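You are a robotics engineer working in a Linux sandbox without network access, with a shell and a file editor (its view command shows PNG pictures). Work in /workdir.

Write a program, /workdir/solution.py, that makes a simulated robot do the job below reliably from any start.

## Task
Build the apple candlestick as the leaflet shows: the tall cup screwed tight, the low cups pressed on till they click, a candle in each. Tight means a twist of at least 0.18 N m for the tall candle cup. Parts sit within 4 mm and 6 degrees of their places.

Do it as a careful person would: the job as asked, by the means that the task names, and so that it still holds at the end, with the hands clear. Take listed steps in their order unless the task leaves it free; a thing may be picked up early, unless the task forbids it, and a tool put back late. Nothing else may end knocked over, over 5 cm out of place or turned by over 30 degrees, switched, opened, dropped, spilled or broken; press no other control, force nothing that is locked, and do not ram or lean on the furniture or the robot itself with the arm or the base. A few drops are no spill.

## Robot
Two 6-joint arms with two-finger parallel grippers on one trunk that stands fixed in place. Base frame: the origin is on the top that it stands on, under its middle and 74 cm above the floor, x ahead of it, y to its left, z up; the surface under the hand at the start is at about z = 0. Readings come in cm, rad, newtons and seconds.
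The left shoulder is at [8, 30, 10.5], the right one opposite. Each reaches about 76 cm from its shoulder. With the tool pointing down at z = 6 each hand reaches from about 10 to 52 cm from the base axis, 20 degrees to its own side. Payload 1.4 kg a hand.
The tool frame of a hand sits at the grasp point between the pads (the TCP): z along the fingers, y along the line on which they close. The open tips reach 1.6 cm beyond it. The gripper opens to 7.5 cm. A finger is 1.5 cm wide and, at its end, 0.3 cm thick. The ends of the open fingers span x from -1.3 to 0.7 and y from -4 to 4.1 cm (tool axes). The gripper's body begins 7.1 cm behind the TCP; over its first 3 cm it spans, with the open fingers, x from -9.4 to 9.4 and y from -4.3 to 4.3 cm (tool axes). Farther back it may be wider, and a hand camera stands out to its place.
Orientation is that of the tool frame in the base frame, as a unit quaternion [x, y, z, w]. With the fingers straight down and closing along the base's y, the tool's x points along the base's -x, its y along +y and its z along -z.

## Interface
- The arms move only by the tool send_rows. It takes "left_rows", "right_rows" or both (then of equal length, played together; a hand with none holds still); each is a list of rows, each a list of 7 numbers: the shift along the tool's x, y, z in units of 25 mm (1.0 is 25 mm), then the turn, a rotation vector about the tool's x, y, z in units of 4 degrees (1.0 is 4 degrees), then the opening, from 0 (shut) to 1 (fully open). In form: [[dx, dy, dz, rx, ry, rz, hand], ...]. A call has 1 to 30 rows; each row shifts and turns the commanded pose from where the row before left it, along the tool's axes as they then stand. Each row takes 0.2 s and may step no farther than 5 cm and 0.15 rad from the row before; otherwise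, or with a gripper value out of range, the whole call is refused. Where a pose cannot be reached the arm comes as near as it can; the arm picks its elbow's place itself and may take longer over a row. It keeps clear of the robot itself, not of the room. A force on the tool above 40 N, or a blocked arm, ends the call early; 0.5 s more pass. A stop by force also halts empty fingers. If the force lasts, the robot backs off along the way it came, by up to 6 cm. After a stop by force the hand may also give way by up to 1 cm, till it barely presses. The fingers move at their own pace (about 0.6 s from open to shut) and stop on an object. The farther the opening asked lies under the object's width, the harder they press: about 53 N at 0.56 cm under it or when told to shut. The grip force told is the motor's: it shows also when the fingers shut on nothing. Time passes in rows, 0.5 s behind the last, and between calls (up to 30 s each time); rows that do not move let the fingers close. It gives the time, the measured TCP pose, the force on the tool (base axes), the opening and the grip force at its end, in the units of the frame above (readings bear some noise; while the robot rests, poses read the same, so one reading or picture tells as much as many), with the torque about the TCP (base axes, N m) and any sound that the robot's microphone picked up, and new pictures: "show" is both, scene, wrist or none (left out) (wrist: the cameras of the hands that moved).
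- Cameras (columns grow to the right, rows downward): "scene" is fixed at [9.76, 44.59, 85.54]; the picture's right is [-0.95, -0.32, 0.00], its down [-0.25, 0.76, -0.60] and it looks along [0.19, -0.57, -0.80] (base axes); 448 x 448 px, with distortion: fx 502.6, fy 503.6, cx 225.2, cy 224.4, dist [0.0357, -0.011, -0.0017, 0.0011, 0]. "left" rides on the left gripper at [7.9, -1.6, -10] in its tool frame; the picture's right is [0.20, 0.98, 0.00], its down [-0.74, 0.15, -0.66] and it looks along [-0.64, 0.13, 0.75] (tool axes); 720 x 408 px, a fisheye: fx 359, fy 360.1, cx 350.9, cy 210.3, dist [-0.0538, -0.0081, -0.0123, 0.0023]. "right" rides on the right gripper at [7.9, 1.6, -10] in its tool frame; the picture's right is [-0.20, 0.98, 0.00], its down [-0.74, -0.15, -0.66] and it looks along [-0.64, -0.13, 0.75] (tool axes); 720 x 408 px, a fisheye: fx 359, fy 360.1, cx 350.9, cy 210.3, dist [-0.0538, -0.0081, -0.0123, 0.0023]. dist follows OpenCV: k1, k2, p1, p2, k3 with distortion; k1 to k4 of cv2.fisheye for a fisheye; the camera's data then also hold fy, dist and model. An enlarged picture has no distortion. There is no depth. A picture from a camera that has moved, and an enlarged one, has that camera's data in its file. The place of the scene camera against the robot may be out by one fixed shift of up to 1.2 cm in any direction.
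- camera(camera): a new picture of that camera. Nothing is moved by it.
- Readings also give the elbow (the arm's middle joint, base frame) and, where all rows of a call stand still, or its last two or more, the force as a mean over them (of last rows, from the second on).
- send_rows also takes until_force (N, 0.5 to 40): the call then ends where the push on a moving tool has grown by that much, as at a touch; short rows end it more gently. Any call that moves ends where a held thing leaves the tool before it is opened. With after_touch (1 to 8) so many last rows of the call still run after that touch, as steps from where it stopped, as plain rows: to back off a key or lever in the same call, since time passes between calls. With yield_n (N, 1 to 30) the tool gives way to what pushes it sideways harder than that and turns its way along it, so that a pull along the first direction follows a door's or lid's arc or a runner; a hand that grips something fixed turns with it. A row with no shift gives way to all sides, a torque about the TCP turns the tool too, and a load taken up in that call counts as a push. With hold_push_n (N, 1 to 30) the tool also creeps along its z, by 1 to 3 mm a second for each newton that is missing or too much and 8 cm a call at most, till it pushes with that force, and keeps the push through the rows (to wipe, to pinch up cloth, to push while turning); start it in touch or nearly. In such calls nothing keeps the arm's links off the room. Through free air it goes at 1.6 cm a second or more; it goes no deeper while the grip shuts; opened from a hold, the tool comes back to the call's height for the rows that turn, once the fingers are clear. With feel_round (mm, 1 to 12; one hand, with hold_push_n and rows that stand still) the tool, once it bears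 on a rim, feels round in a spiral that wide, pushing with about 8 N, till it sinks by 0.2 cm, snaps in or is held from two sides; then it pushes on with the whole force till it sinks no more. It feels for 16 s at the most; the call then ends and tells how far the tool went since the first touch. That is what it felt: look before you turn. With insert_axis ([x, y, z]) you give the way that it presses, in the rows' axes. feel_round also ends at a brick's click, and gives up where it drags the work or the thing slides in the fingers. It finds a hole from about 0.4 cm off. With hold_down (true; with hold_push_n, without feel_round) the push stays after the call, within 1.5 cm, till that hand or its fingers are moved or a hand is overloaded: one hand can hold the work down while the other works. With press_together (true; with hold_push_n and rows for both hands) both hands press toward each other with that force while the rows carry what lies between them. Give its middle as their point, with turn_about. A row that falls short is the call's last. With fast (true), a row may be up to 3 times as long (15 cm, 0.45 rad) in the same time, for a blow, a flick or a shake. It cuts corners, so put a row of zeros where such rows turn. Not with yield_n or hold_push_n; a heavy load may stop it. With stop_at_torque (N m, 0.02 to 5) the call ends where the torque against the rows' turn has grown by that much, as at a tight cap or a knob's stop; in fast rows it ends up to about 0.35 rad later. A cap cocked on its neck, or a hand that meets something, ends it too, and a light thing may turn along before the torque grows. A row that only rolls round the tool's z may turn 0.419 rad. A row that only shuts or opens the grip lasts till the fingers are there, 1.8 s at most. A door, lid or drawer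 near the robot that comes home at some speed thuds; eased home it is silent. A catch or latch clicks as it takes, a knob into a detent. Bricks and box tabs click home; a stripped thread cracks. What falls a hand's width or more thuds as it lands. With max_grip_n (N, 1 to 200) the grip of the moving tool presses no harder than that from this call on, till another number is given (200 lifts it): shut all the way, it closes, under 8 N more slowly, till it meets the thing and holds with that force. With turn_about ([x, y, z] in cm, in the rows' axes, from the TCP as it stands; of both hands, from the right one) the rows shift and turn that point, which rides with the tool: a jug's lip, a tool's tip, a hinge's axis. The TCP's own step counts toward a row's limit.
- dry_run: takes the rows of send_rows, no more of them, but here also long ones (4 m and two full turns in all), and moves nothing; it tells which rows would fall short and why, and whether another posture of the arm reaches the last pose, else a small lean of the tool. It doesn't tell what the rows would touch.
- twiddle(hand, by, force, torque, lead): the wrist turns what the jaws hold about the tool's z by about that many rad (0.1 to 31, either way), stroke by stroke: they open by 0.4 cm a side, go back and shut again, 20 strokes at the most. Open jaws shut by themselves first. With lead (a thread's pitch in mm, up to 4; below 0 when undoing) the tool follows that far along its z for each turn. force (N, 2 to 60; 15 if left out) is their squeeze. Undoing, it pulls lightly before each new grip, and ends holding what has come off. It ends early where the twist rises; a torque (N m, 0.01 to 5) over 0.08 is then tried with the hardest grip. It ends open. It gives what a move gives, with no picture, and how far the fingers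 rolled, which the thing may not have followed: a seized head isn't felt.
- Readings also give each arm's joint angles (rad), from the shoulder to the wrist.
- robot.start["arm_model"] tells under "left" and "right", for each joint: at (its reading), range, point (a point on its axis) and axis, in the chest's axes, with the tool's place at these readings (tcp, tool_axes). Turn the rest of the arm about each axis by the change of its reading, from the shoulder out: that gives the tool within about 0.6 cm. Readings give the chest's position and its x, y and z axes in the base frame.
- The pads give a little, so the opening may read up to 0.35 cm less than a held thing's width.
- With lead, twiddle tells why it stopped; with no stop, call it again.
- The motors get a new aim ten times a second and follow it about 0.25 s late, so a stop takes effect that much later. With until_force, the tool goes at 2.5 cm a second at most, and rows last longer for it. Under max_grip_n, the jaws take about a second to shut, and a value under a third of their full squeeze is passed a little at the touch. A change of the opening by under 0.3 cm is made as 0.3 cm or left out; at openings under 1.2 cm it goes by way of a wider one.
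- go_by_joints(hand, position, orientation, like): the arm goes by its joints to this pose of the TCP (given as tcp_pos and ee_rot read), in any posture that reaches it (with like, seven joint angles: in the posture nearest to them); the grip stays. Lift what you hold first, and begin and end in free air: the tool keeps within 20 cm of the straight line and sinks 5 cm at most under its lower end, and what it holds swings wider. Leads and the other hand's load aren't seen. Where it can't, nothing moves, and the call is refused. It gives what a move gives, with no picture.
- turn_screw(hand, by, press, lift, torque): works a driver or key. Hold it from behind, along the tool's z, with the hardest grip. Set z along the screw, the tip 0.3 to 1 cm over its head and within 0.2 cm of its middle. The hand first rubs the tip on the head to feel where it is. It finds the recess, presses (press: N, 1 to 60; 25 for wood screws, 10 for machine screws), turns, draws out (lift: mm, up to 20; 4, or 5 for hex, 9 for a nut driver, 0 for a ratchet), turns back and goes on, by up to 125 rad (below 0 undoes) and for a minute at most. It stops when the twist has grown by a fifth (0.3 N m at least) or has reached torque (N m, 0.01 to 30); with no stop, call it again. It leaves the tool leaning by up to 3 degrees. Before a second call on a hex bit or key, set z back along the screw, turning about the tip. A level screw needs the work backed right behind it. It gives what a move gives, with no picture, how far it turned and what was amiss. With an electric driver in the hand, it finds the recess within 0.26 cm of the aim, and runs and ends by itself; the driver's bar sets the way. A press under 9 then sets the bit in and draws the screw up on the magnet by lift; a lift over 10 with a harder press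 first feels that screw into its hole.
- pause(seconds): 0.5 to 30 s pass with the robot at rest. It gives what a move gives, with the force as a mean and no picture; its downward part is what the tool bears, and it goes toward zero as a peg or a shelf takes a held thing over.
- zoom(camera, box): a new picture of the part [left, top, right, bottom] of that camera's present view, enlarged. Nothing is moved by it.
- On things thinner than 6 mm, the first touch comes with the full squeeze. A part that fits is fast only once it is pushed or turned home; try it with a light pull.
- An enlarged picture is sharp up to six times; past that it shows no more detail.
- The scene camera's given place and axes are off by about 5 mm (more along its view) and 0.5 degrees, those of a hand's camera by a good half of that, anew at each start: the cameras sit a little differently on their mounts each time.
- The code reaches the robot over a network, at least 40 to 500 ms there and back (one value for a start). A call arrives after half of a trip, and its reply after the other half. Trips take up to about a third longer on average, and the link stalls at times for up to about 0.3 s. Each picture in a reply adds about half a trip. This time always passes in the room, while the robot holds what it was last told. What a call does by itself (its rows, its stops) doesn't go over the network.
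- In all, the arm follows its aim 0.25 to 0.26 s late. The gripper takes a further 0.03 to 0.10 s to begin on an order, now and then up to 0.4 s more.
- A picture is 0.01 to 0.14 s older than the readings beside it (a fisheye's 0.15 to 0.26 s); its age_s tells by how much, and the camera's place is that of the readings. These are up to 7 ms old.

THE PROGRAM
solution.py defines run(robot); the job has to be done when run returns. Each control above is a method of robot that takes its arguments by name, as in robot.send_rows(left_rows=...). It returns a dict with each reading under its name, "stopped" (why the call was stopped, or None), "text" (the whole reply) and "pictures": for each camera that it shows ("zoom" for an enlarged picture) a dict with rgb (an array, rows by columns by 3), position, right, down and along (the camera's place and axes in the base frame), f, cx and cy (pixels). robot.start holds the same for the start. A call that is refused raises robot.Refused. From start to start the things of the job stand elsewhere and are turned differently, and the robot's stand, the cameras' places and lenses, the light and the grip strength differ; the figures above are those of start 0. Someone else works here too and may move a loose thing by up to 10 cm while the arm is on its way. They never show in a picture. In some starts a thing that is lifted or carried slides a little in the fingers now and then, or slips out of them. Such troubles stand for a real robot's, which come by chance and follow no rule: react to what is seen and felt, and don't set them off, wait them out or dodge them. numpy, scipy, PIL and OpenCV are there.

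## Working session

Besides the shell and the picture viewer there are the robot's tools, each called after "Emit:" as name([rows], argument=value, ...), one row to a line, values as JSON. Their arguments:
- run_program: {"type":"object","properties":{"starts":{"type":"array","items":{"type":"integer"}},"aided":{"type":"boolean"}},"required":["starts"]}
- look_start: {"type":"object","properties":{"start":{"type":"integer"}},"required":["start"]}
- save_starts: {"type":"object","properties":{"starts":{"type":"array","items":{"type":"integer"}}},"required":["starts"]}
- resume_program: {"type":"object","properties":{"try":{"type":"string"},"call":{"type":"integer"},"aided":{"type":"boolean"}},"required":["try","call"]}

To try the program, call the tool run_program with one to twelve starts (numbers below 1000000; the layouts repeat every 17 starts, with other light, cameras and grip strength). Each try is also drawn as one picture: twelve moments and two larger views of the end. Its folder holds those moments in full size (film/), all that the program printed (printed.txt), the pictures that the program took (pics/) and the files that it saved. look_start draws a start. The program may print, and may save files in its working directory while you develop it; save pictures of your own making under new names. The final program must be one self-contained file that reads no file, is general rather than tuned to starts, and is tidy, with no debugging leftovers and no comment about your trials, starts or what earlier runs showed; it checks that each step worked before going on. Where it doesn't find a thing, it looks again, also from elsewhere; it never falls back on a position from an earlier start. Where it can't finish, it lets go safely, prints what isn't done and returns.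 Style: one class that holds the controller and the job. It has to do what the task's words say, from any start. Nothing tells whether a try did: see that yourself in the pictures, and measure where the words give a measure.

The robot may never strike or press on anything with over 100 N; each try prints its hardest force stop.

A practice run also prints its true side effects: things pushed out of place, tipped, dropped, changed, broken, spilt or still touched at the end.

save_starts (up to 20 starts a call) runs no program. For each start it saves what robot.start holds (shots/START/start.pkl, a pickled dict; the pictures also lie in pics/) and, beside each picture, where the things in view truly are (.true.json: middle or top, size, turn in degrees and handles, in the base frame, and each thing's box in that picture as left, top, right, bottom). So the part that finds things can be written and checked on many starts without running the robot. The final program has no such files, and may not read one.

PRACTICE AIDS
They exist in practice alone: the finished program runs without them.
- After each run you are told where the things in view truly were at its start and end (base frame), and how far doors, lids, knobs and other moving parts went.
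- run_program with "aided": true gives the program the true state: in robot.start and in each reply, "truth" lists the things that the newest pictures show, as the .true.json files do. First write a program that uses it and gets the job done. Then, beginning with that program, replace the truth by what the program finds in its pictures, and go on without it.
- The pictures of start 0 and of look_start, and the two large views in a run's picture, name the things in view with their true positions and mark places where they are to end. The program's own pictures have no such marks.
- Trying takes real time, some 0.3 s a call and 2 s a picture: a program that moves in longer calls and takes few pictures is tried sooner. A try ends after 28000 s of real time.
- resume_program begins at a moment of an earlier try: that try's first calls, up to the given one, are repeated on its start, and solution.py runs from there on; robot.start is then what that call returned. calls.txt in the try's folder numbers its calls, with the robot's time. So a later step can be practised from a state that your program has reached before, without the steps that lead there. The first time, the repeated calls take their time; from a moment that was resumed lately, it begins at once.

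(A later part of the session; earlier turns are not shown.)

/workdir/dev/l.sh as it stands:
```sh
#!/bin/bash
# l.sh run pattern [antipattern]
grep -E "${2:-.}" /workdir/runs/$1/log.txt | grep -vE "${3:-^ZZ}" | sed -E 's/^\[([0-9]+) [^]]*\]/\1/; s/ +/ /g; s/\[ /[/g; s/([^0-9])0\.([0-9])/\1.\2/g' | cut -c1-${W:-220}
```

```bash
cd /workdir && cat dev/build.py && cat src/00* src/05* src/10* src/15*
```

```text
"""build.py [devfile]: src/* (+ dev/harness.py + devfile) -> solution.py ; always writes dev/lib.py (src + harness)"""
import sys,glob,re
src=''.join(open(f).read() for f in sorted(glob.glob('/workdir/src/*.py')))
lib=src+'\n'+open('/workdir/dev/harness.py').read()
open('/workdir/dev/lib.py','w').write(lib)
if len(sys.argv)>1 and sys.argv[1]=='lib': pass
elif len(sys.argv)>1: open('/workdir/solution.py','w').write(lib+'\n'+open(sys.argv[1]).read())
else:
    out=''.join(l for l in src.splitlines(True) if not l.strip().startswith('self.note('))
    compile(out,'s','exec');open('/workdir/solution.py','w').write(out.rstrip()+'\n')
"""Builds the apple candlestick with two arms.

The arms first calibrate themselves from their own pictures. Every part is then found by fitting
its outline in the hand cameras, taken with a planned grasp, lined up by sight and checked in place.
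Lengths are in cm, angles in rad, forces in N and torques in N m; poses are 4 x 4 matrices.
"""
from contextlib import suppress
from functools import lru_cache
from itertools import combinations, product
from types import SimpleNamespace as Record

import cv2
import numpy as np
from numpy.linalg import inv, norm
from scipy import ndimage
from scipy.linalg import block_diag
from scipy.sparse.csgraph import dijkstra
from scipy.spatial import ConvexHull
from scipy.spatial.transform import Rotation

DEG = np.pi / 180
X, Y, Z = np.eye(3)


# ---------------------------------------------------------------- geometry

def unit(v):
    return v / np.maximum(norm(v, axis=-1, keepdims=True), 1e-12)


def skew(v):
    return np.cross(np.eye(3), np.asarray(v, float)[..., None, :])


def spin(axis, angle):
    """Rotation matrices about a unit axis."""
    k, angle = skew(axis), np.asarray(angle, float)[..., None, None]
    return np.eye(3) + np.sin(angle) * k + (1 - np.cos(angle)) * (k @ k)


def rot(vector):
    return spin(unit(vector), norm(vector, axis=-1))


def rotvec(matrix):
    matrix = matrix[..., :3, :3]
    return Rotation.from_matrix(matrix.reshape(-1, 3, 3)).as_rotvec().reshape(matrix.shape[:-1])


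def angle_between(a, b):
    return np.arccos(np.clip((unit(a) * unit(b)).sum(-1), -1, 1))


def turn_onto(a, b):
    """The least rotation that takes direction a to direction b."""
    axis = np.cross(a, b)
    if norm(axis) < 1e-9:
        axis = np.cross(a, X if abs(a[0]) < 0.9 else Y)
    return spin(unit(axis), angle_between(a, b))


def pose(turn=np.eye(3), at=(0, 0, 0)):
    turn, at = np.asarray(turn, float), np.asarray(at, float)
    out = np.zeros(np.broadcast_shapes(turn.shape[:-2], at.shape[:-1]) + (4, 4))
    out[..., :3, :3], out[..., :3, 3], out[..., 3, 3] = turn, at, 1
    return out


def shifted(frame, by):
    return pose(at=by) @ frame


def apply(frame, points):
    """Points (n x 3) of a frame, or of each of many frames, in the frame's parent."""
    return np.asarray(points) @ np.swapaxes(frame[..., :3, :3], -1, -2) + frame[..., None, :3, 3]


def heading(v):
    return np.arctan2(v[..., 1], v[..., 0])


def wrap(angle, period=2 * np.pi):
    return (angle + period / 2) % period - period / 2


def convex(points):
    """A convex solid, kept as its corners, its faces' planes and a sphere round it."""
    points = np.asarray(points, float)
    planes = ConvexHull(points).equations
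    planes = planes[np.unique(planes.round(3), axis=0, return_index=True)[1]]
    centre = (points.min(0) + points.max(0)) / 2
    return Record(points=points, planes=planes, centre=centre, radius=norm(points - centre, axis=1).max())


def box(low, high):
    return convex(list(product(*zip(low, high))))


def ring(radius, height, count):
    angle = (np.arange(count) + 0.5) * 2 * np.pi / count
    return np.c_[radius * np.cos(angle), radius * np.sin(angle), np.full(count, height)]


def turned(profile, count=16):
    """A convex solid of revolution from (radius, height) pairs."""
    return convex(np.vstack([ring(radius, height, count) for radius, height in profile]))


def moved(solids, frame):
    back = inv(frame)
    return [Record(points=apply(frame, solid.points), planes=solid.planes @ back, radius=solid.radius,
                   centre=frame[:3, :3] @ solid.centre + frame[:3, 3]) for solid in solids]


def shrunk(solids, length):
    return [Record(**{**vars(solid), "planes": solid.planes + [0, 0, 0, length]}) for solid in solids]


def distance(points, solids, far=10.0):
    """Roughly how far each point is outside the solids (never too much), up to `far`."""
    flat = points.reshape(-1, 3)
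    out = np.full(len(flat), far)
    low, high, square = flat.min(0), flat.max(0), (flat ** 2).sum(1)
    for solid in solids:
        reach = solid.radius + far
        if norm(solid.centre - np.clip(solid.centre, low, high)) < reach:
            near = np.flatnonzero(square - flat @ (2 * solid.centre) < reach ** 2 - solid.centre @ solid.centre)
            out[near] = np.minimum(out[near], (solid.planes[:, :3] @ flat[near].T + solid.planes[:, 3:]).max(0))
    return out.reshape(points.shape[:-1])


def hidden(eye, points, solids, grow=0.0):
    """Which points the solids, grown by some length, hide from the eye."""
    out = np.zeros(len(points), bool)
    if not solids or not len(points):
        return out
    rays = points - eye
    centres = np.array([solid.centre for solid in solids]) - eye
    along = np.clip(unit(rays) @ centres.T, 0, None)
    near = (centres ** 2).sum(1) - along ** 2 < np.array([solid.radius + 2 * abs(grow) for solid in solids]) ** 2
    for k in np.flatnonzero(near.any(0)):
        planes = solids[k].planes
        speed = rays[near[:, k]] @ planes[:, :3].T + 1e-12
        cut = (grow - planes[:, :3] @ eye - planes[:, 3]) / speed
        enter, leave = np.where(speed < 0, cut, 0).max(1), np.where(speed > 0, cut, 1).min(1)
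        out[near[:, k]] |= np.maximum(enter, 0) < np.minimum(leave, 1)
    return out


def projection_slope(points):
    """The derivative of (x / z, y / z) by each point."""
    out = np.zeros((len(points), 2, 3))
    out[:, 0, 0] = out[:, 1, 1] = 1 / points[:, 2]
    out[:, :, 2] = -points[:, :2] / points[:, 2:] ** 2
    return out


def project(view, points):
    """Pixels and depths of points in a view."""
    local = (points - view.pose[:3, 3]) @ view.pose[:3, :3]
    return local[..., :2] / np.maximum(local[..., 2:], 1e-3) * view.f + view.centre, local[..., 2]


def sample(image, pixels):
    """The image's values at an (n, m, 2) array of pixels; zero outside it."""
    return cv2.remap(image, np.clip(pixels, -9, 9999).astype(np.float32), None, cv2.INTER_LINEAR)


# ---------------------------------------------------------------- the arms' kinematics

SIDE = {"left": 1, "right": -1}
JOINT_AXES = np.array([Z, Y, Y, Y, -Z, X])
JOINT_STEPS = np.array([[6, 0, 10.5], [2, 0, 0], [0, 0, 26.4], [24.5, 0, 6], [7.4, 0, 0], [0, 0, 0]])
TOOL = pose([[0, 0, 1], [0, 1, 0], [-1, 0, 0]], [16.63, 0, -4.4])
JOINT_LOW = np.array([-2.55, -1.536, -1.536, -1.536, -1.536, -2.059])
JOINT_HIGH = np.array([2.55, 2.059, 1.483, 1.536, 1.536, 2.059])
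STIFFNESS = np.array([80, 80, 80, 10, 10, 10])
FRICTION_LAG = np.array([0.30, 0.52, 0.48, 0.42, 0.40, 0.42]) * DEG
LINK_MASSES = [(1, 1.3, [0, 0, 13]), (2, 1.0, [12, 0, 5]), (3, 0.85, [6.7, 0, 0]), (5, 0.7, [8, 0, 0])]

# An arm's errors: six joint offsets, the give of its large and of its small joints under load
# (rad per N m), and the turn and shift of its camera on the mount.
ERROR_MEAN = np.array([0] * 6 + [0.0015, 0.002] + [0] * 6)
ERROR_SPREAD = np.array([0.04, 0.01, 0.02, 0.06, 0.06, 0.06, 0.0005, 0.004] + [0.005] * 3 + [0.35] * 3)
JOINT_PLAY = np.array([0.15, 0.05, 0.05, 0.12, 0.15, 0.12]) * DEG


def link_frames(side, q):
    """Frames of the six links and of the tool, for one or many sets of joint angles."""
    q = np.asarray(q, float)
    steps = pose(spin(JOINT_AXES, q), JOINT_STEPS)
    frames = [pose(at=[0, 30 * side, 0]) @ steps[..., 0, :, :]]
    for k in range(1, 6):
        frames.append(frames[-1] @ steps[..., k, :, :])
    return np.stack(frames + [frames[-1] @ TOOL], axis=-3)


def forward(side, q):
    return link_frames(side, q)[..., 6, :, :]


def inverse(side, tool):
    """Joint angles for one or many tool poses; not a number where the arm is too short."""
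    wrist = tool @ inv(TOOL)
    at = wrist[..., :3, 3] - JOINT_STEPS[0] - [0, 30 * side, 0]
    swing = heading(at)
    turn = spin(Z, -swing) @ wrist[..., :3, :3]
    pitch = wrap(np.arctan2(-turn[..., 2, 0], turn[..., 0, 0]) - 2) + 2
    yaw = -np.arcsin(np.clip(turn[..., 1, 0], -1, 1))
    roll = np.arctan2(-turn[..., 1, 2], turn[..., 1, 1])
    out = norm(at[..., :2], axis=-1) - JOINT_STEPS[1, 0] - JOINT_STEPS[4, 0] * np.cos(pitch)
    up = at[..., 2] + JOINT_STEPS[4, 0] * np.sin(pitch)
    upper, fore, span = JOINT_STEPS[2, 2], norm(JOINT_STEPS[3]), np.hypot(out, up)
    cosine = (upper ** 2 + span ** 2 - fore ** 2) / (2 * upper * span)
    shoulder = np.arctan2(out, up) - np.arccos(np.where(abs(cosine) < 1, cosine, np.nan))
    reach = (np.arctan2(upper * np.cos(shoulder) - up, out - upper * np.sin(shoulder))
             + np.arctan2(JOINT_STEPS[3, 2], JOINT_STEPS[3, 0]))
    return np.stack([swing, shoulder, reach - shoulder, pitch - reach, yaw, roll], axis=-1)


def joint_room(q):
    """How far the joints are from their ends, and the arm from the postures in which it loses a freedom."""
    room = np.minimum(q - JOINT_LOW, JOINT_HIGH - q).min(-1)
    pitches = np.cumsum(q[..., 1:4], -1)
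    wrist_out = JOINT_STEPS[1, 0] + np.cos(pitches) @ JOINT_STEPS[2:5, 0] + np.sin(pitches) @ JOINT_STEPS[2:5, 2]
    rooms = [room, q[..., 2] + 1.0, 1.42 - abs(q[..., 4]), (wrist_out - 6.5) / 30]
    return np.nan_to_num(np.minimum.reduce(rooms), nan=-1)


def jacobian(side, q, point):
    """The motion of a point of the tool (cm) and the tool's turn, for each joint's turn."""
    frames = link_frames(side, q)[..., :6, :, :]
    axes = (frames[..., :3, :3] @ JOINT_AXES[:, :, None])[..., 0]
    lever = np.asarray(point)[..., None, :] - frames[..., :3, 3]
    return np.swapaxes(np.concatenate([np.cross(axes, lever), axes], -1), -1, -2)


def joint_error(side, q, errors):
    """By how much the joints truly stand off their motors' readings."""
    frames = link_frames(side, q)
    axes = (frames[..., :6, :3, :3] @ JOINT_AXES[:, :, None])[..., 0]
    load = 0
    for link, mass, centre in LINK_MASSES:
        lever = apply(frames[..., link, :, :], [centre]) - frames[..., :6, :3, 3]
        load = load + (np.cross(lever, -0.098 * mass * Z) * axes).sum(-1) * (np.arange(6) <= link)
    return errors[..., :6] + np.repeat(errors[..., 6:8], 3, axis=-1) * load


def camera_mount(nominal, errors):
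    return nominal @ pose(rot(errors[..., 8:11]), errors[..., 11:14])


def leaning(towards, lean, roll=0):
    """Tool axes with the fingers tipped from straight down towards a heading, then rolled."""
    return spin(Z, towards) @ spin(-Y, lean) @ np.diag([-1, 1, -1]) @ spin(Z, roll)


CAMERA_MOUNT = {"left": pose(rot(np.array([-0.5995, -0.4885, 1.3038])), [7.9, -1.6, -10]),
                "right": pose(rot(np.array([-0.5148, -0.6330, 1.6897])), [7.9, 1.6, -10])}
PARK = np.array([-0.4, -0.6, 0.1, 1.3, 0, 0])
REST = np.array([-0.4, 0.1, 0.2, 0.7, 0, 0])
LOOKOUT_RANGE = [-1.0, -1.3, -0.85, -0.5, -1.4, -1.95], [2.2, 1.2, 1.3, 1.55, 1.4, 1.95]
SURVEY = np.array([
    [-0.43, -0.29, 0.04, 1.32, -0.10, -0.75], [-0.32, -0.85, 0.45, 1.00, -0.58, -1.74],
    [0.57, -0.34, 0.40, 1.25, 0.87, -1.79], [1.01, 0.04, 0.09, 1.30, 0.83, -1.80],
    [1.19, 0.19, -0.04, 1.23, 1.13, -1.89], [0.93, -0.63, 0.53, 1.37, 1.04, -1.43],
    [1.02, -0.78, 0.41, 1.34, 0.40, -0.97], [1.17, 0.06, -0.30, 1.36, 0.13, -0.07],
    [0.81, -0.06, -0.30, 1.38, 0.32, 1.49], [0.25, 0.14, -0.07, 1.39, -0.79, 1.44],
    [-0.18, -0.61, 0.52, 1.33, -1.04, 1.42], [0.51, -0.74, 0.43, 1.14, 0.16, 1.30]])

# The robot's shape: as solids (link, solid) for what it hides, and as balls for what it might touch.
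ARM_SOLIDS = [(0, turned([(5.5, -10.5), (5.5, 4)], 8)), (1, turned([(5, 0), (5, 30)], 8)),
              (2, box([-3, -4, -3], [28, 4, 10])), (3, box([-3, -4, -3], [11, 4, 9])),
              (4, box([-4, -3, -3], [8, 3, 3])), (6, box([-9.9, -4.3, -8.8], [0.7, 4.3, -6.3])),
              (6, box([-9.7, -2.2, -11], [-7, 2.2, -8.8]))]
CAMERA_SOLIDS = [box([-1.3, -1.3, -3.6], [1.3, 1.3, -0.5])]
FINGER_SOLIDS = [
    convex([[x, y, z] for back, thick, z in [(-0.6, 0.3, 1.6), (-3.3, 0.85, -1.2)]
            for x in (back, 0.65) for y in (0, thick)]),
    convex([[x, y, z] for back, thick, z in [(-3.3, 0.85, -1.2), (-6.3, 2.1, -4.1)]
            for x in (back, 0.65) for y in (0, thick)]),
    convex([[x, y, z] for back, thick, z in [(-6.3, 2.1, -4.1), (-9.4, 2.6, -5.3), (-9.4, 2.6, -7)]
            for x in (back, 0.65) for y in (0, thick)])]
STAND = ([box([-40, -90, -9], [100, 90, 0])] + moved([turned([(6.3, 0), (6.3, 12), (8, 60)])], pose(at=[-1, 0, 0]))
         + [box([2.3, 30 * side - 10.5, 0], [9.7, 30 * side + 10.5, 2]) for side in SIDE.values()])


def balls(start, end, count):
    return np.linspace(start, end, count)


ARM_BALLS = np.vstack([balls([1, 0, 0, 8, 6], [1, 0, 0, 26.4, 6], 4),
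                       balls([2, 3, 0, 6, 5.5], [2, 24.5, 0, 6, 5.5], 6),
                       balls([3, 0, 0, 0, 5.5], [3, 7.4, 0, 6, 5.5], 3),
                       balls([4, -1, 0, 0, 4], [4, 5.5, 0, 0, 3.2], 4),
                       balls([6, -0.4, -3.4, -7.5, 1.5], [6, -0.4, 3.4, -7.5, 1.5], 5),
                       balls([6, -8.5, -3, -8.2, 2.3], [6, -8.5, 3, -8.2, 2.3], 3),
                       balls([6, -1, 0, -12.2, 1], [6, 7, 0, -11.7, 2], 5)])
CAMERA_BALLS = balls([0, 0, -1.5, 2.5], [0, 0, -2.7, 2.5], 2)
FINGER_BALLS = np.vstack([balls([0.4, 0.15, 1.35, 0.25], [0.2, 0.42, -1.2, 0.5], 5),
                          balls([-0.5, 0.15, 1.35, 0.25], [-2.7, 0.42, -1.2, 0.5], 6),
                          balls([0.1, 0.6, -2.1, 0.7], [-0.4, 1.3, -5.8, 1.5], 4),
                          balls([-3.3, 0.6, -2.1, 0.7], [-5.9, 1.2, -5.3, 1.4], 4),
                          balls([-3, 1.3, -5.8, 1.5], [-8.3, 1.3, -6.2, 1.5], 2),
                          balls([-0.7, 0.3, 0, 0.35], [-2.3, 0.9, -3.4, 1.0], 4)])
```

```bash
cd /workdir && W=160 dev/l.sh 029_start48 "REFUS|raise|resync|FINI|Error|confirm|review" | head -30; cat runs/029_start48/printed.txt | tail -5; cat src/20* src/25* src/30*
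```

```text
1902 confirm candle .68 .71 [.07 -.03 .02] [.01 -.29 -1.56]
1917 review .61 [.02 -.01 .06]
1917 review .72 [-0. -.05 -.01]
1917 review .79 [.06 .03 .04]
1917 review .61 [-.02 .08 -.07]
1917 review .67 [-0. -.07 .02]
1921 FINISHED


# ---------------------------------------------------------------- the parts

def ramp(value, zero, one):
    return np.clip((value - zero) / (one - zero), 0, 1)


def likeness(rgb, colour):
    """How much pixels look like a material's colour, from 0 to 1."""
    red, green, blue = np.moveaxis(rgb.astype(np.float32) + 4, -1, 0)
    if colour == "yellow":
        return ramp((green - blue) / red + 0.24 * ramp(green, 235, 255), 0.26, 0.38) * ramp(green / red, 1.12, 1.02)
    if colour == "red":
        return ramp((2 * green - blue) / red, 0.8, 0.68) * ramp(green / red, 0.8, 0.68)
    if colour == "green":
        return ramp(red / green, 0.85, 0.72)
    if colour == "wax":
        return ramp(abs(blue / green - 0.87), 0.14, 0.08) * ramp(abs(green / red - 0.95), 0.11, 0.07) * ramp(red, 55, 80)
    if colour == "iron":
        return ramp(abs(green / red - 1), 0.16, 0.08) * ramp(red, 150, 120)
    if colour == "brown":
        return ramp(abs(green / red - 0.76), 0.17, 0.11) * ramp((green - blue) / red, 0.28, 0.2)
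    return np.ones_like(red)


def edges(profile, colour, spacing, sides=48, stretch=(1, 1), at=(0, 0, 0)):
    """Points along the edges of a surface turned from (radius, height) pairs; with four sides it is square.

    Gives the colour and, for each point, its place, its edge's direction and the normals on either side.
    """
    grid = np.stack([ring(radius / np.cos(np.pi / sides), height, sides) for radius, height in profile])
    grid = grid * [*stretch, 1] + at
    onward = np.roll(grid, -1, 1)
    faces = unit(np.cross(onward[1:] - grid[:-1], grid[1:] - onward[:-1]))
    around = np.stack([grid[1:-1], (onward - grid)[1:-1], faces[:-1], faces[1:]], 2)
    upward = np.stack([grid[:-1], np.diff(grid, axis=0), faces, np.roll(faces, 1, 1)], 2).swapaxes(0, 1)
    found = np.vstack([around.reshape(-1, 4, 3), upward.reshape(-1, 4, 3)])
    found = found[angle_between(found[:, 2], found[:, 3]) > 0.01]
    ends = np.r_[0, np.cumsum(norm(found[:, 1], axis=1))]
    share, index = np.modf(np.interp(np.arange(spacing / 2, ends[-1], spacing), ends, np.arange(len(ends))))
    found = found[index.astype(int)]
    found[:, 0] += share[:, None] * found[:, 1]
    found[:, 1] = unit(found[:, 1])
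    return colour, found


def make_shape(outline, solids, **more):
    corners = np.vstack([solid.points for solid in solids])
    middle = (corners.min(0) + corners.max(0)) / 2
    skin = np.vstack([corners] + [points[:, 0] for _, points in outline])
    skin = skin[np.unique(np.round(skin / 1.2), axis=0, return_index=True)[1]]
    return Record(outline=outline, solids=solids, corners=corners, skin=skin, middle=middle, colour=outline[0][0],
                  radius=norm(corners - middle, axis=1).max(), height=corners[:, 2].max(), **more)


def cup_shape(stem, flange):
    top = flange + 2.3
    profile = [(0.41, 0.2), (0.41, 0.12), (0.53, 0), (stem, 0), (stem, flange), (1.85, flange), (1.85, flange + 0.3),
               (1.35, flange + 0.3), (1.35, top), (1.2, top), (1.04, top - 0.16), (1.04, top - 0.25)]
    return make_shape([edges(profile, "yellow", 0.25)], [turned(profile[k:k + 2]) for k in (3, 5, 7)])


def bead_shape(colour):
    profile = [(1.2, 0), (2.05, 0.6), (2.6, 1.7), (2.7, 2.88), (2.35, 4.02), (1.5, 4.6)]
    return make_shape([edges([(1, 0), *profile, (1, 4.6)], colour, 0.25),
                       edges([(0.78, 0.3), (0.78, 0.22), (0.98, 0), (1.1, 0)], colour, 0.2),
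                       edges([(1, 4.6), (0.77, 4.6), (0.77, 4.5)], colour, 0.15)], [turned(profile)])


def bar_shape(length):
    pegs = np.array([[side * (length / 2 - 1.8), 0, BAR_THICKNESS] for side in (1, -1)])
    peg = [(0.38, 0), (0.38, 0.81), (0.29, 0.9)]
    outline = [edges([(0.1, 0), (1, 0), (1, BAR_THICKNESS), (0.1, BAR_THICKNESS)], "green", 0.6, 4, (length / 2, 1.4)),
               edges([(1, BAR_THICKNESS), (0.54, BAR_THICKNESS), (0.54, 0), (1, 0)], None, 0.2, 4)]
    outline += [edges([(0.5, 0), *peg, (0.1, 0.9)], "yellow", 0.2, at=at) for at in pegs]
    solids = [box([-length / 2, -1.4, 0], [length / 2, 1.4, BAR_THICKNESS])]
    return make_shape(outline, solids + [moved([turned(peg)], pose(at=at))[0] for at in pegs], pegs=pegs)


def foot_shape():
    disc = [(7, 0), (7, 0.7), (2.4, 2.2)]
    post = [(1, 2.2), (0.5, 2.2), (0.5, 14.38), (0.38, 14.5), (0.3, 14.5)]
    thread = [(0.38, 14.5), (0.38, 15.59), (0.31, 15.7)]
    return make_shape([edges([(6, 0), *disc, (2, 2.2)], "iron", 0.8, 96), edges(post, None, 0.25, 4),
                       edges([*thread, (0.1, 15.7)], None, 0.08)],
                      [turned(disc, 24), box([-0.5, -0.5, 2.2], [0.5, 0.5, 14.4]), turned(thread)])


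def candle_shape():
    profile = [(1, 0), (1, 8.85), (0.27, 10)]
    return make_shape([edges([(0.1, 0), *profile, (0.1, 10)], "wax", 0.25)], [turned(profile)])


BOARD_TOP, BAR_THICKNESS = 1.2, 1.6
SHAPES = {
    "board": make_shape([edges([(0.1, 0), (1, 0), (1, BOARD_TOP), (0.1, BOARD_TOP)], "brown", 1.5, 4, (32, 13))],
                        [box([-32, -13, -BOARD_TOP], [32, 13, BOARD_TOP])]),
    "holder": make_shape([edges([(2, 0), (1.7, 0), (1.7, 1.8), (1.07, 1.8), (1.07, 1.7)], None, 0.4)],
                         [turned([(1.7, 0), (1.7, 1.8)])]),
    "foot": foot_shape(), "red bead": bead_shape("red"), "yellow bead": bead_shape("yellow"),
    "long bar": bar_shape(21.2), "short bar": bar_shape(16.0),
    "tall cup": cup_shape(1.2, 2.8), "low cup": cup_shape(0.9, 1.1), "candle": candle_shape()}


def make_part(kind, frame):
    """A part. `place` is where it is being taken, `base` what it has been brought over or put on."""
    return Record(kind=kind, shape=SHAPES[kind], pose=frame, last_pose=None, members=[],
                  place=None, base=None, tries=0, felt_home=False, done=False)


def copy_of(part, frame):
    return Record(**{**vars(part), "pose": frame})


def combined(members):
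    """Several parts as one rigid part, in the frame of the first."""
    outline, solids = [], []
    for part in members:
        frame = inv(members[0].pose) @ part.pose
        outline += [(colour, points @ frame[:3, :3].T + np.outer([1, 0, 0, 0], frame[:3, 3]))
                    for colour, points in part.shape.outline]
        solids += moved(part.shape.solids, frame)
    return Record(**{**vars(members[0]), "shape": make_shape(outline, solids), "members": members})


def make_place(frame, base=None, entry=0.0, dislike=0.0, steep=0.3, beside=(), threaded=False, drop=0.0):
    """Where a part is or may go.

    It meets its base, if it has one, at `entry` above that pose. It is let go at `drop` above it.
    `steep` tells how much the hand should come from above; `beside` are parts that it must come close to.
    `squeeze` tells how far the hand may push squat loose parts aside.
    """
    return Record(pose=shifted(frame, drop * Z), base=base, bases=[base, *beside], drop=drop, entry=entry - drop,
                  seat=inv(base.pose) @ shifted(frame, drop * Z) if base else None, dislike=dislike, steep=steep,
                  rise=entry - drop + 1.5 if base else 3.0, threaded=threaded, squeeze=0.0)


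def middle_of(part):
    return apply(part.pose, [part.shape.middle])[0]


KIT = ["board", "foot", "red bead", "long bar", "yellow bead", "short bar", "tall cup"] + ["low cup"] * 4 + ["candle"] * 5
SEARCH_ORDER = [["board"], ["foot"], ["candle"], ["red bead"], ["low cup", "tall cup", "yellow bead"],
                ["long bar"], ["short bar"]]
STACK = {"red bead": 2.2, "long bar": 6.8, "yellow bead": 8.4, "short bar": 13.0, "tall cup": 14.6}
SOCKET_DEPTH, PITCH = 2.0, 0.125
TIGHT = 0.18


# ---------------------------------------------------------------- fitting outlines to pictures

OFFSETS = np.arange(-11, 12)


def reduced(view, level):
    """The view's picture, halved in size so many times."""
    if level not in view.maps:
        view.maps[level] = cv2.pyrDown(reduced(view, level - 1)) if level else cv2.GaussianBlur(view.rgb, (3, 3), 0.6)
    return view.maps[level]


def visible_outline(view, part, screens):
    """The part's outline in a view: points, outward directions, whether they are rims, and colours."""
    eye = view.pose[:3, 3]
    local_eye = (eye - part.pose[:3, 3]) @ part.pose[:3, :3]
    found = np.vstack([points for _, points in part.shape.outline])
    piece = np.repeat(np.arange(len(part.shape.outline)), [len(points) for _, points in part.shape.outline])
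    sight = unit(local_eye - found[:, 0])
    facing = (np.einsum("nki,ni->nk", found[:, 2:], sight) > 0).sum(1)
    sharp = (found[:, 2] * found[:, 3]).sum(1) < 0.75
    keep = np.flatnonzero(((facing == 1) | (facing == 2) & sharp) & (abs((found[:, 1] * sight).sum(1)) < 0.96))
    pixels, depth = project(view, apply(part.pose, found[keep, 0]))
    keep = keep[(sample(view.valid, pixels[None])[0] > 0) & (depth > 2)]
    keep = keep[~hidden(local_eye, found[keep, 0] + 0.4 * sight[keep], part.shape.solids, -0.02)]
    keep = keep[~hidden(eye, apply(part.pose, found[keep, 0] + 0.8 * sight[keep]), screens)]
    keep = keep[~hidden(eye, apply(part.pose, found[keep, 0]), view.robot, 0.2)]
    outward = np.cross(found[keep, 1], sight[keep])
    outward *= np.where((outward * found[keep, 2:].sum(1)).sum(1) < 0, -1, 1)[:, None]
    return apply(part.pose, found[keep, 0]), unit(outward) @ part.pose[:3, :3].T, facing[keep] == 1, piece[keep]


def edge_evidence(view, part, screens, step):
    """Looks across the part's outline in steps of about that length, for edges that run along it."""
    points, outward, rim, piece = visible_outline(view, part, screens)
    if len(points) < 8:
        return None
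    pixels, depth = project(view, points)
    normal = unit((outward @ view.pose[:3, :3])[:, :2])
    stride = max(step * view.f / np.median(depth), 1.0)
    level = int(np.log2(stride) + 0.3)
    across = pixels[:, None] + stride * OFFSETS[:, None] * normal[:, None]
    along = 1.5 * stride * normal[:, None, ::-1] * [1, -1]
    strips = np.array([sample(reduced(view, level), (across + side * along) / 2 ** level) for side in (-1, 0, 1)])
    light = np.log(strips.astype(np.float32) + 25)
    slope = norm(np.gradient(light.mean(0), axis=1), axis=-1)
    clutter = norm(light[2] - light[0], axis=-1) / 3
    before, here, after = slope[:, 2:-4], slope[:, 3:-3], slope[:, 4:-2]
    strength = here ** 2 / (here ** 2 + 0.035 ** 2 + 6 * clutter[:, 3:-3] ** 2) * ((here >= before) & (here > after))
    strength *= ndimage.minimum_filter1d(sample(view.valid, across), 5, axis=1)[:, 3:-3]
    favour = np.ones_like(strength)
    for k, (colour, _) in enumerate(part.shape.outline):
        if colour and (piece == k).any():
            like = likeness(strips[1, piece == k], colour)
            inner, outer = (like[:, 1:-5] + like[:, 2:-4]) / 2, (like[:, 4:-2] + like[:, 5:-1]) / 2
            favour[piece == k] = 0.3 + np.where(rim[piece == k, None], 0.7 * inner + 2 * np.maximum(inner - outer, 0),
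                                                0.7 * np.maximum(inner, outer))
    peak = np.clip(0.5 * (after - before) / np.maximum(2 * here - before - after, 1e-6), -0.5, 0.5)
    lens = projection_slope((points - view.pose[:3, 3]) @ view.pose[:3, :3]) @ view.pose[:3, :3].T
    push = np.einsum("ni,nij->nj", normal, lens) * view.f / stride
    return Record(strength=strength * favour, offset=OFFSETS[3:-3] + peak, push=push,
                  slope=np.c_[push, np.cross(points - middle_of(part), push)])


def fit(views, parts, spreads, steps, screens=(), slack=0.2, nudge=0.0):
    """Moves the parts till their outlines lie on the edges in the views, searching from coarse to fine steps.

    A spread tells how far a part may be off its present pose: three shifts and three turns. Each view may
    itself be shifted by its slack. The search begins off the present poses by the nudge, in spreads.
    Sets each part's scores (the share of its outline that each view confirms), its counts (of outline
    points in each view) and its score over all views.
    """
    size = 6 * len(parts)
    give = np.r_[np.ravel(spreads), np.repeat(np.broadcast_to(slack, len(views)), 3)]
    views = [Record(**vars(view)) for view in views]

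    def move_all(change):
        for part, move in zip(parts, change[:size].reshape(-1, 6)):
            middle = middle_of(part)
            part.pose = pose(rot(move[3:]), middle + move[:3]) @ shifted(part.pose, -middle)
        for view, move in zip(views, change[size:].reshape(-1, 3)):
            view.pose = shifted(view.pose, move)

    total = np.r_[nudge * give[:size], np.zeros(3 * len(views))]
    move_all(total)
    for step in steps:
        found, slopes = {}, []
        for (i, part), (j, view) in product(enumerate(parts), enumerate(views)):
            others = [solid for each in parts if each is not part for solid in moved(each.shape.solids, each.pose)]
            if evidence := edge_evidence(view, part, others + list(screens), step):
                found[i, j] = evidence
                slopes.append(np.zeros((len(evidence.push), len(give))))
                slopes[-1][:, 6 * i:6 * i + 6] = evidence.slope
                slopes[-1][:, size + 3 * j:size + 3 * j + 3] = -evidence.push
        for part in parts:
            part.scores, part.counts, part.score = np.zeros(len(views)), np.zeros(len(views)), 0.0
        if not found:
            break
        slope, change = np.vstack(slopes), np.zeros(len(give))
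        strength, offset = (np.vstack([getattr(each, name) for each in found.values()]) for name in ("strength", "offset"))
        for width in (3.5, 2.8, 2.2, 1.7, 1.3, 1.1):
            match = strength * np.exp(-0.5 * ((offset - (slope @ change)[:, None]) / width) ** 2)
            match /= (match.sum(1, keepdims=True) + 0.4) * (2 * width) ** 2
            hold = (slope.T * match.sum(1)) @ slope + np.diag(give ** -2.0)
            change = np.linalg.solve(hold, slope.T @ (match * offset).sum(1) - total / give ** 2)
        total += change
        move_all(change)
        for ((i, j), evidence), slope in zip(found.items(), slopes):
            miss = evidence.offset - (slope @ change)[:, None]
            parts[i].scores[j] = (np.minimum(evidence.strength, 1) * np.exp(-(miss / 1.6) ** 4)).max(1).mean()
            parts[i].counts[j] = len(miss)
            parts[i].score = parts[i].scores @ parts[i].counts / parts[i].counts.sum()
    return Record(views=views, surprise=((total / give) ** 2).sum())


# ---------------------------------------------------------------- where to search for parts

CELL = 0.25
GRID = np.stack(np.meshgrid(np.arange(-2, 66, CELL), np.arange(-58, 58, CELL), indexing="ij"), -1)
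ALL_TURNS = np.array([spin(Z, 2 * np.pi * k / count) @ spin(Y, tilt * DEG)
                      for tilt, count in [(0, 1), (30, 6), (58, 10), (80, 12), (105, 12), (130, 9), (155, 5), (180, 1)]
                      for k in range(count)])


def colour_votes(views, screens):
    """A function that tells, over the table at some height, what share of the views see a colour there."""
    masks = []
    for view in views:
        rows, columns = view.valid.shape
        pixels = np.stack(np.meshgrid(np.arange(4, columns, 8), np.arange(4, rows, 8)), -1)
        rays = np.c_[(pixels.reshape(-1, 2) - view.centre) / view.f, np.ones(pixels.size // 2)]
        clear = ~hidden(view.pose[:3, 3], apply(view.pose, 80 * rays), view.robot + screens).reshape(pixels.shape[:2])
        masks.append(cv2.resize(clear.astype(np.uint8), (columns, rows)) & view.valid)

    @lru_cache(2)
    def colours_at(height):
        plane = np.array([[0, CELL, GRID[0, 0, 0]], [CELL, 0, GRID[0, 0, 1]], [0, 0, height], Z])
        seen = []
        for view, mask in zip(views, masks):
            lens = np.array([[view.f, 0, view.centre[0]], [0, view.f, view.centre[1]], Z])
            seen.append([cv2.warpPerspective(layer, lens @ inv(view.pose)[:3] @ plane, GRID.shape[1::-1],
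                                             flags=cv2.WARP_INVERSE_MAP | cv2.INTER_LINEAR)
                         for layer in (view.rgb, mask)])
        return seen

    @lru_cache(None)
    def votes(colour, height):
        seen = colours_at(height)
        total = sum(likeness(rgb, colour) * mask for rgb, mask in seen)
        return np.pad(total / (sum(mask for _, mask in seen) + 0.7), 160).astype(np.float32)

    def at_offset(colour, offset):
        row, column = np.round(offset[:2] / CELL).astype(int) + 160
        return votes(colour, round(offset[2] / 0.4) * 0.4)[row:row + GRID.shape[0], column:column + GRID.shape[1]]

    return at_offset


def signs_of(kind):
    """The ways a part may rest.

    Each has a turn, a count of headings, a likelihood, colours that show at points of the part,
    and points at which its colour doesn't show.
    """
    shape, upright = SHAPES[kind], np.eye(3)
    if kind == "board":
        inside, outside = ([[x, y, BOARD_TOP] for x, y in product((-32 - gap, -10, 10, 32 + gap), (-13 - gap, 0, 13 + gap))
                            if y or abs(x) > 10] for gap in (-1.5, 2))
        return [(upright, 180, 1, [("brown", inside)], outside)]
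    if kind == "foot":
        return [(upright, 1, 1, [("iron", ring(6.2, 0.9, 12)), ("iron", ring(3.5, 1.8, 6))], ring(8, 0, 12))]
    if kind == "candle":
        wax = [("wax", [z * Z]) for z in (4, 6.4, 8.8)]
        beside = np.vstack([ring(2.3, z, 2) for z in (4, 6.4, 8.8)] + [12.5 * Z])
        return [(upright, 1, 1, wax, beside), (spin(Y, np.pi / 2), 36, 0.4, wax, beside)]
    if "bar" in kind:
        body = np.linspace(*shape.pegs * [0.8, 0, 0.5], 4)
        pegs = [("green", body)] + [("yellow", [peg + 0.6 * Z]) for peg in shape.pegs]
        return [(upright, 180, 1, pegs, []), (spin(X, np.pi / 2), 180, 0.6, pegs, []),
                (spin(X, np.pi), 120, 0.1, pegs[:1], np.vstack([body + 3.3 * Y, body - 3.3 * Y]))]
    core = ring(0.6 * shape.radius - 0.3, shape.middle[2], 6) if "bead" in kind else ring(0.7, shape.middle[2], 4)
    return [(upright, 1, 1, [(shape.colour, core)], [])]


def likely_poses(kind, votes, free, count):
    """The poses, on the free cells, at which the colours speak most for a part of that kind."""
    levels = (-BOARD_TOP,) if kind == "board" else (0, BOARD_TOP)
    shape, tried = SHAPES[kind], []
    best, which = np.zeros(GRID.shape[:2]), np.zeros(GRID.shape[:2], int)
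    for (rest, headings, likelihood, present, absent), level in product(signs_of(kind), levels):
        for turn in spin(Z, np.arange(headings) * 2 * np.pi / headings) @ rest:
            low = (shape.corners @ turn[2]).min() + (0.85 if kind == "tall cup" else 0)
            frame = pose(turn, [*-(turn @ shape.middle)[:2], level - low])
            score = likelihood
            for colour, points in present:
                score = score * sum(votes(colour, point) for point in apply(frame, points)) / len(points)
            if len(absent):
                score = score * (1 - sum(votes(shape.colour, point) for point in apply(frame, absent)) / len(absent)) ** 2
            which[score > best] = len(tried)
            best = np.maximum(best, score)
            tried.append(frame)
    found, best = [], best * free
    least = max(0.02, 0.15 * best.max())
    while len(found) < count and best.max() > least:
        cell = np.unravel_index(best.argmax(), best.shape)
        found.append(shifted(tried[which[cell]], [*GRID[cell], 0]))
        best[norm(GRID - GRID[cell], axis=-1) < 2.8] = 0
    return found


def variants(guess, kinds):
    """Parts of these kinds at the guess's place, turned in all the ways that its colours can't tell apart."""
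    turn = guess.pose[:3, :3]
    turns = {"board": [turn], "foot": spin(Z, np.arange(0, 90, 15) * DEG),
             "bar": turn @ spin(X, np.arange(0, 360, 45) * DEG),
             "candle": turn @ spin(Y, [0] if turn[2, 2] > 0.5 else [0, np.pi])}.get(guess.kind.split()[-1], ALL_TURNS)
    return [make_part(kind, pose(turn, middle_of(guess) - turn @ SHAPES[kind].middle)) for kind in kinds for turn in turns]
```

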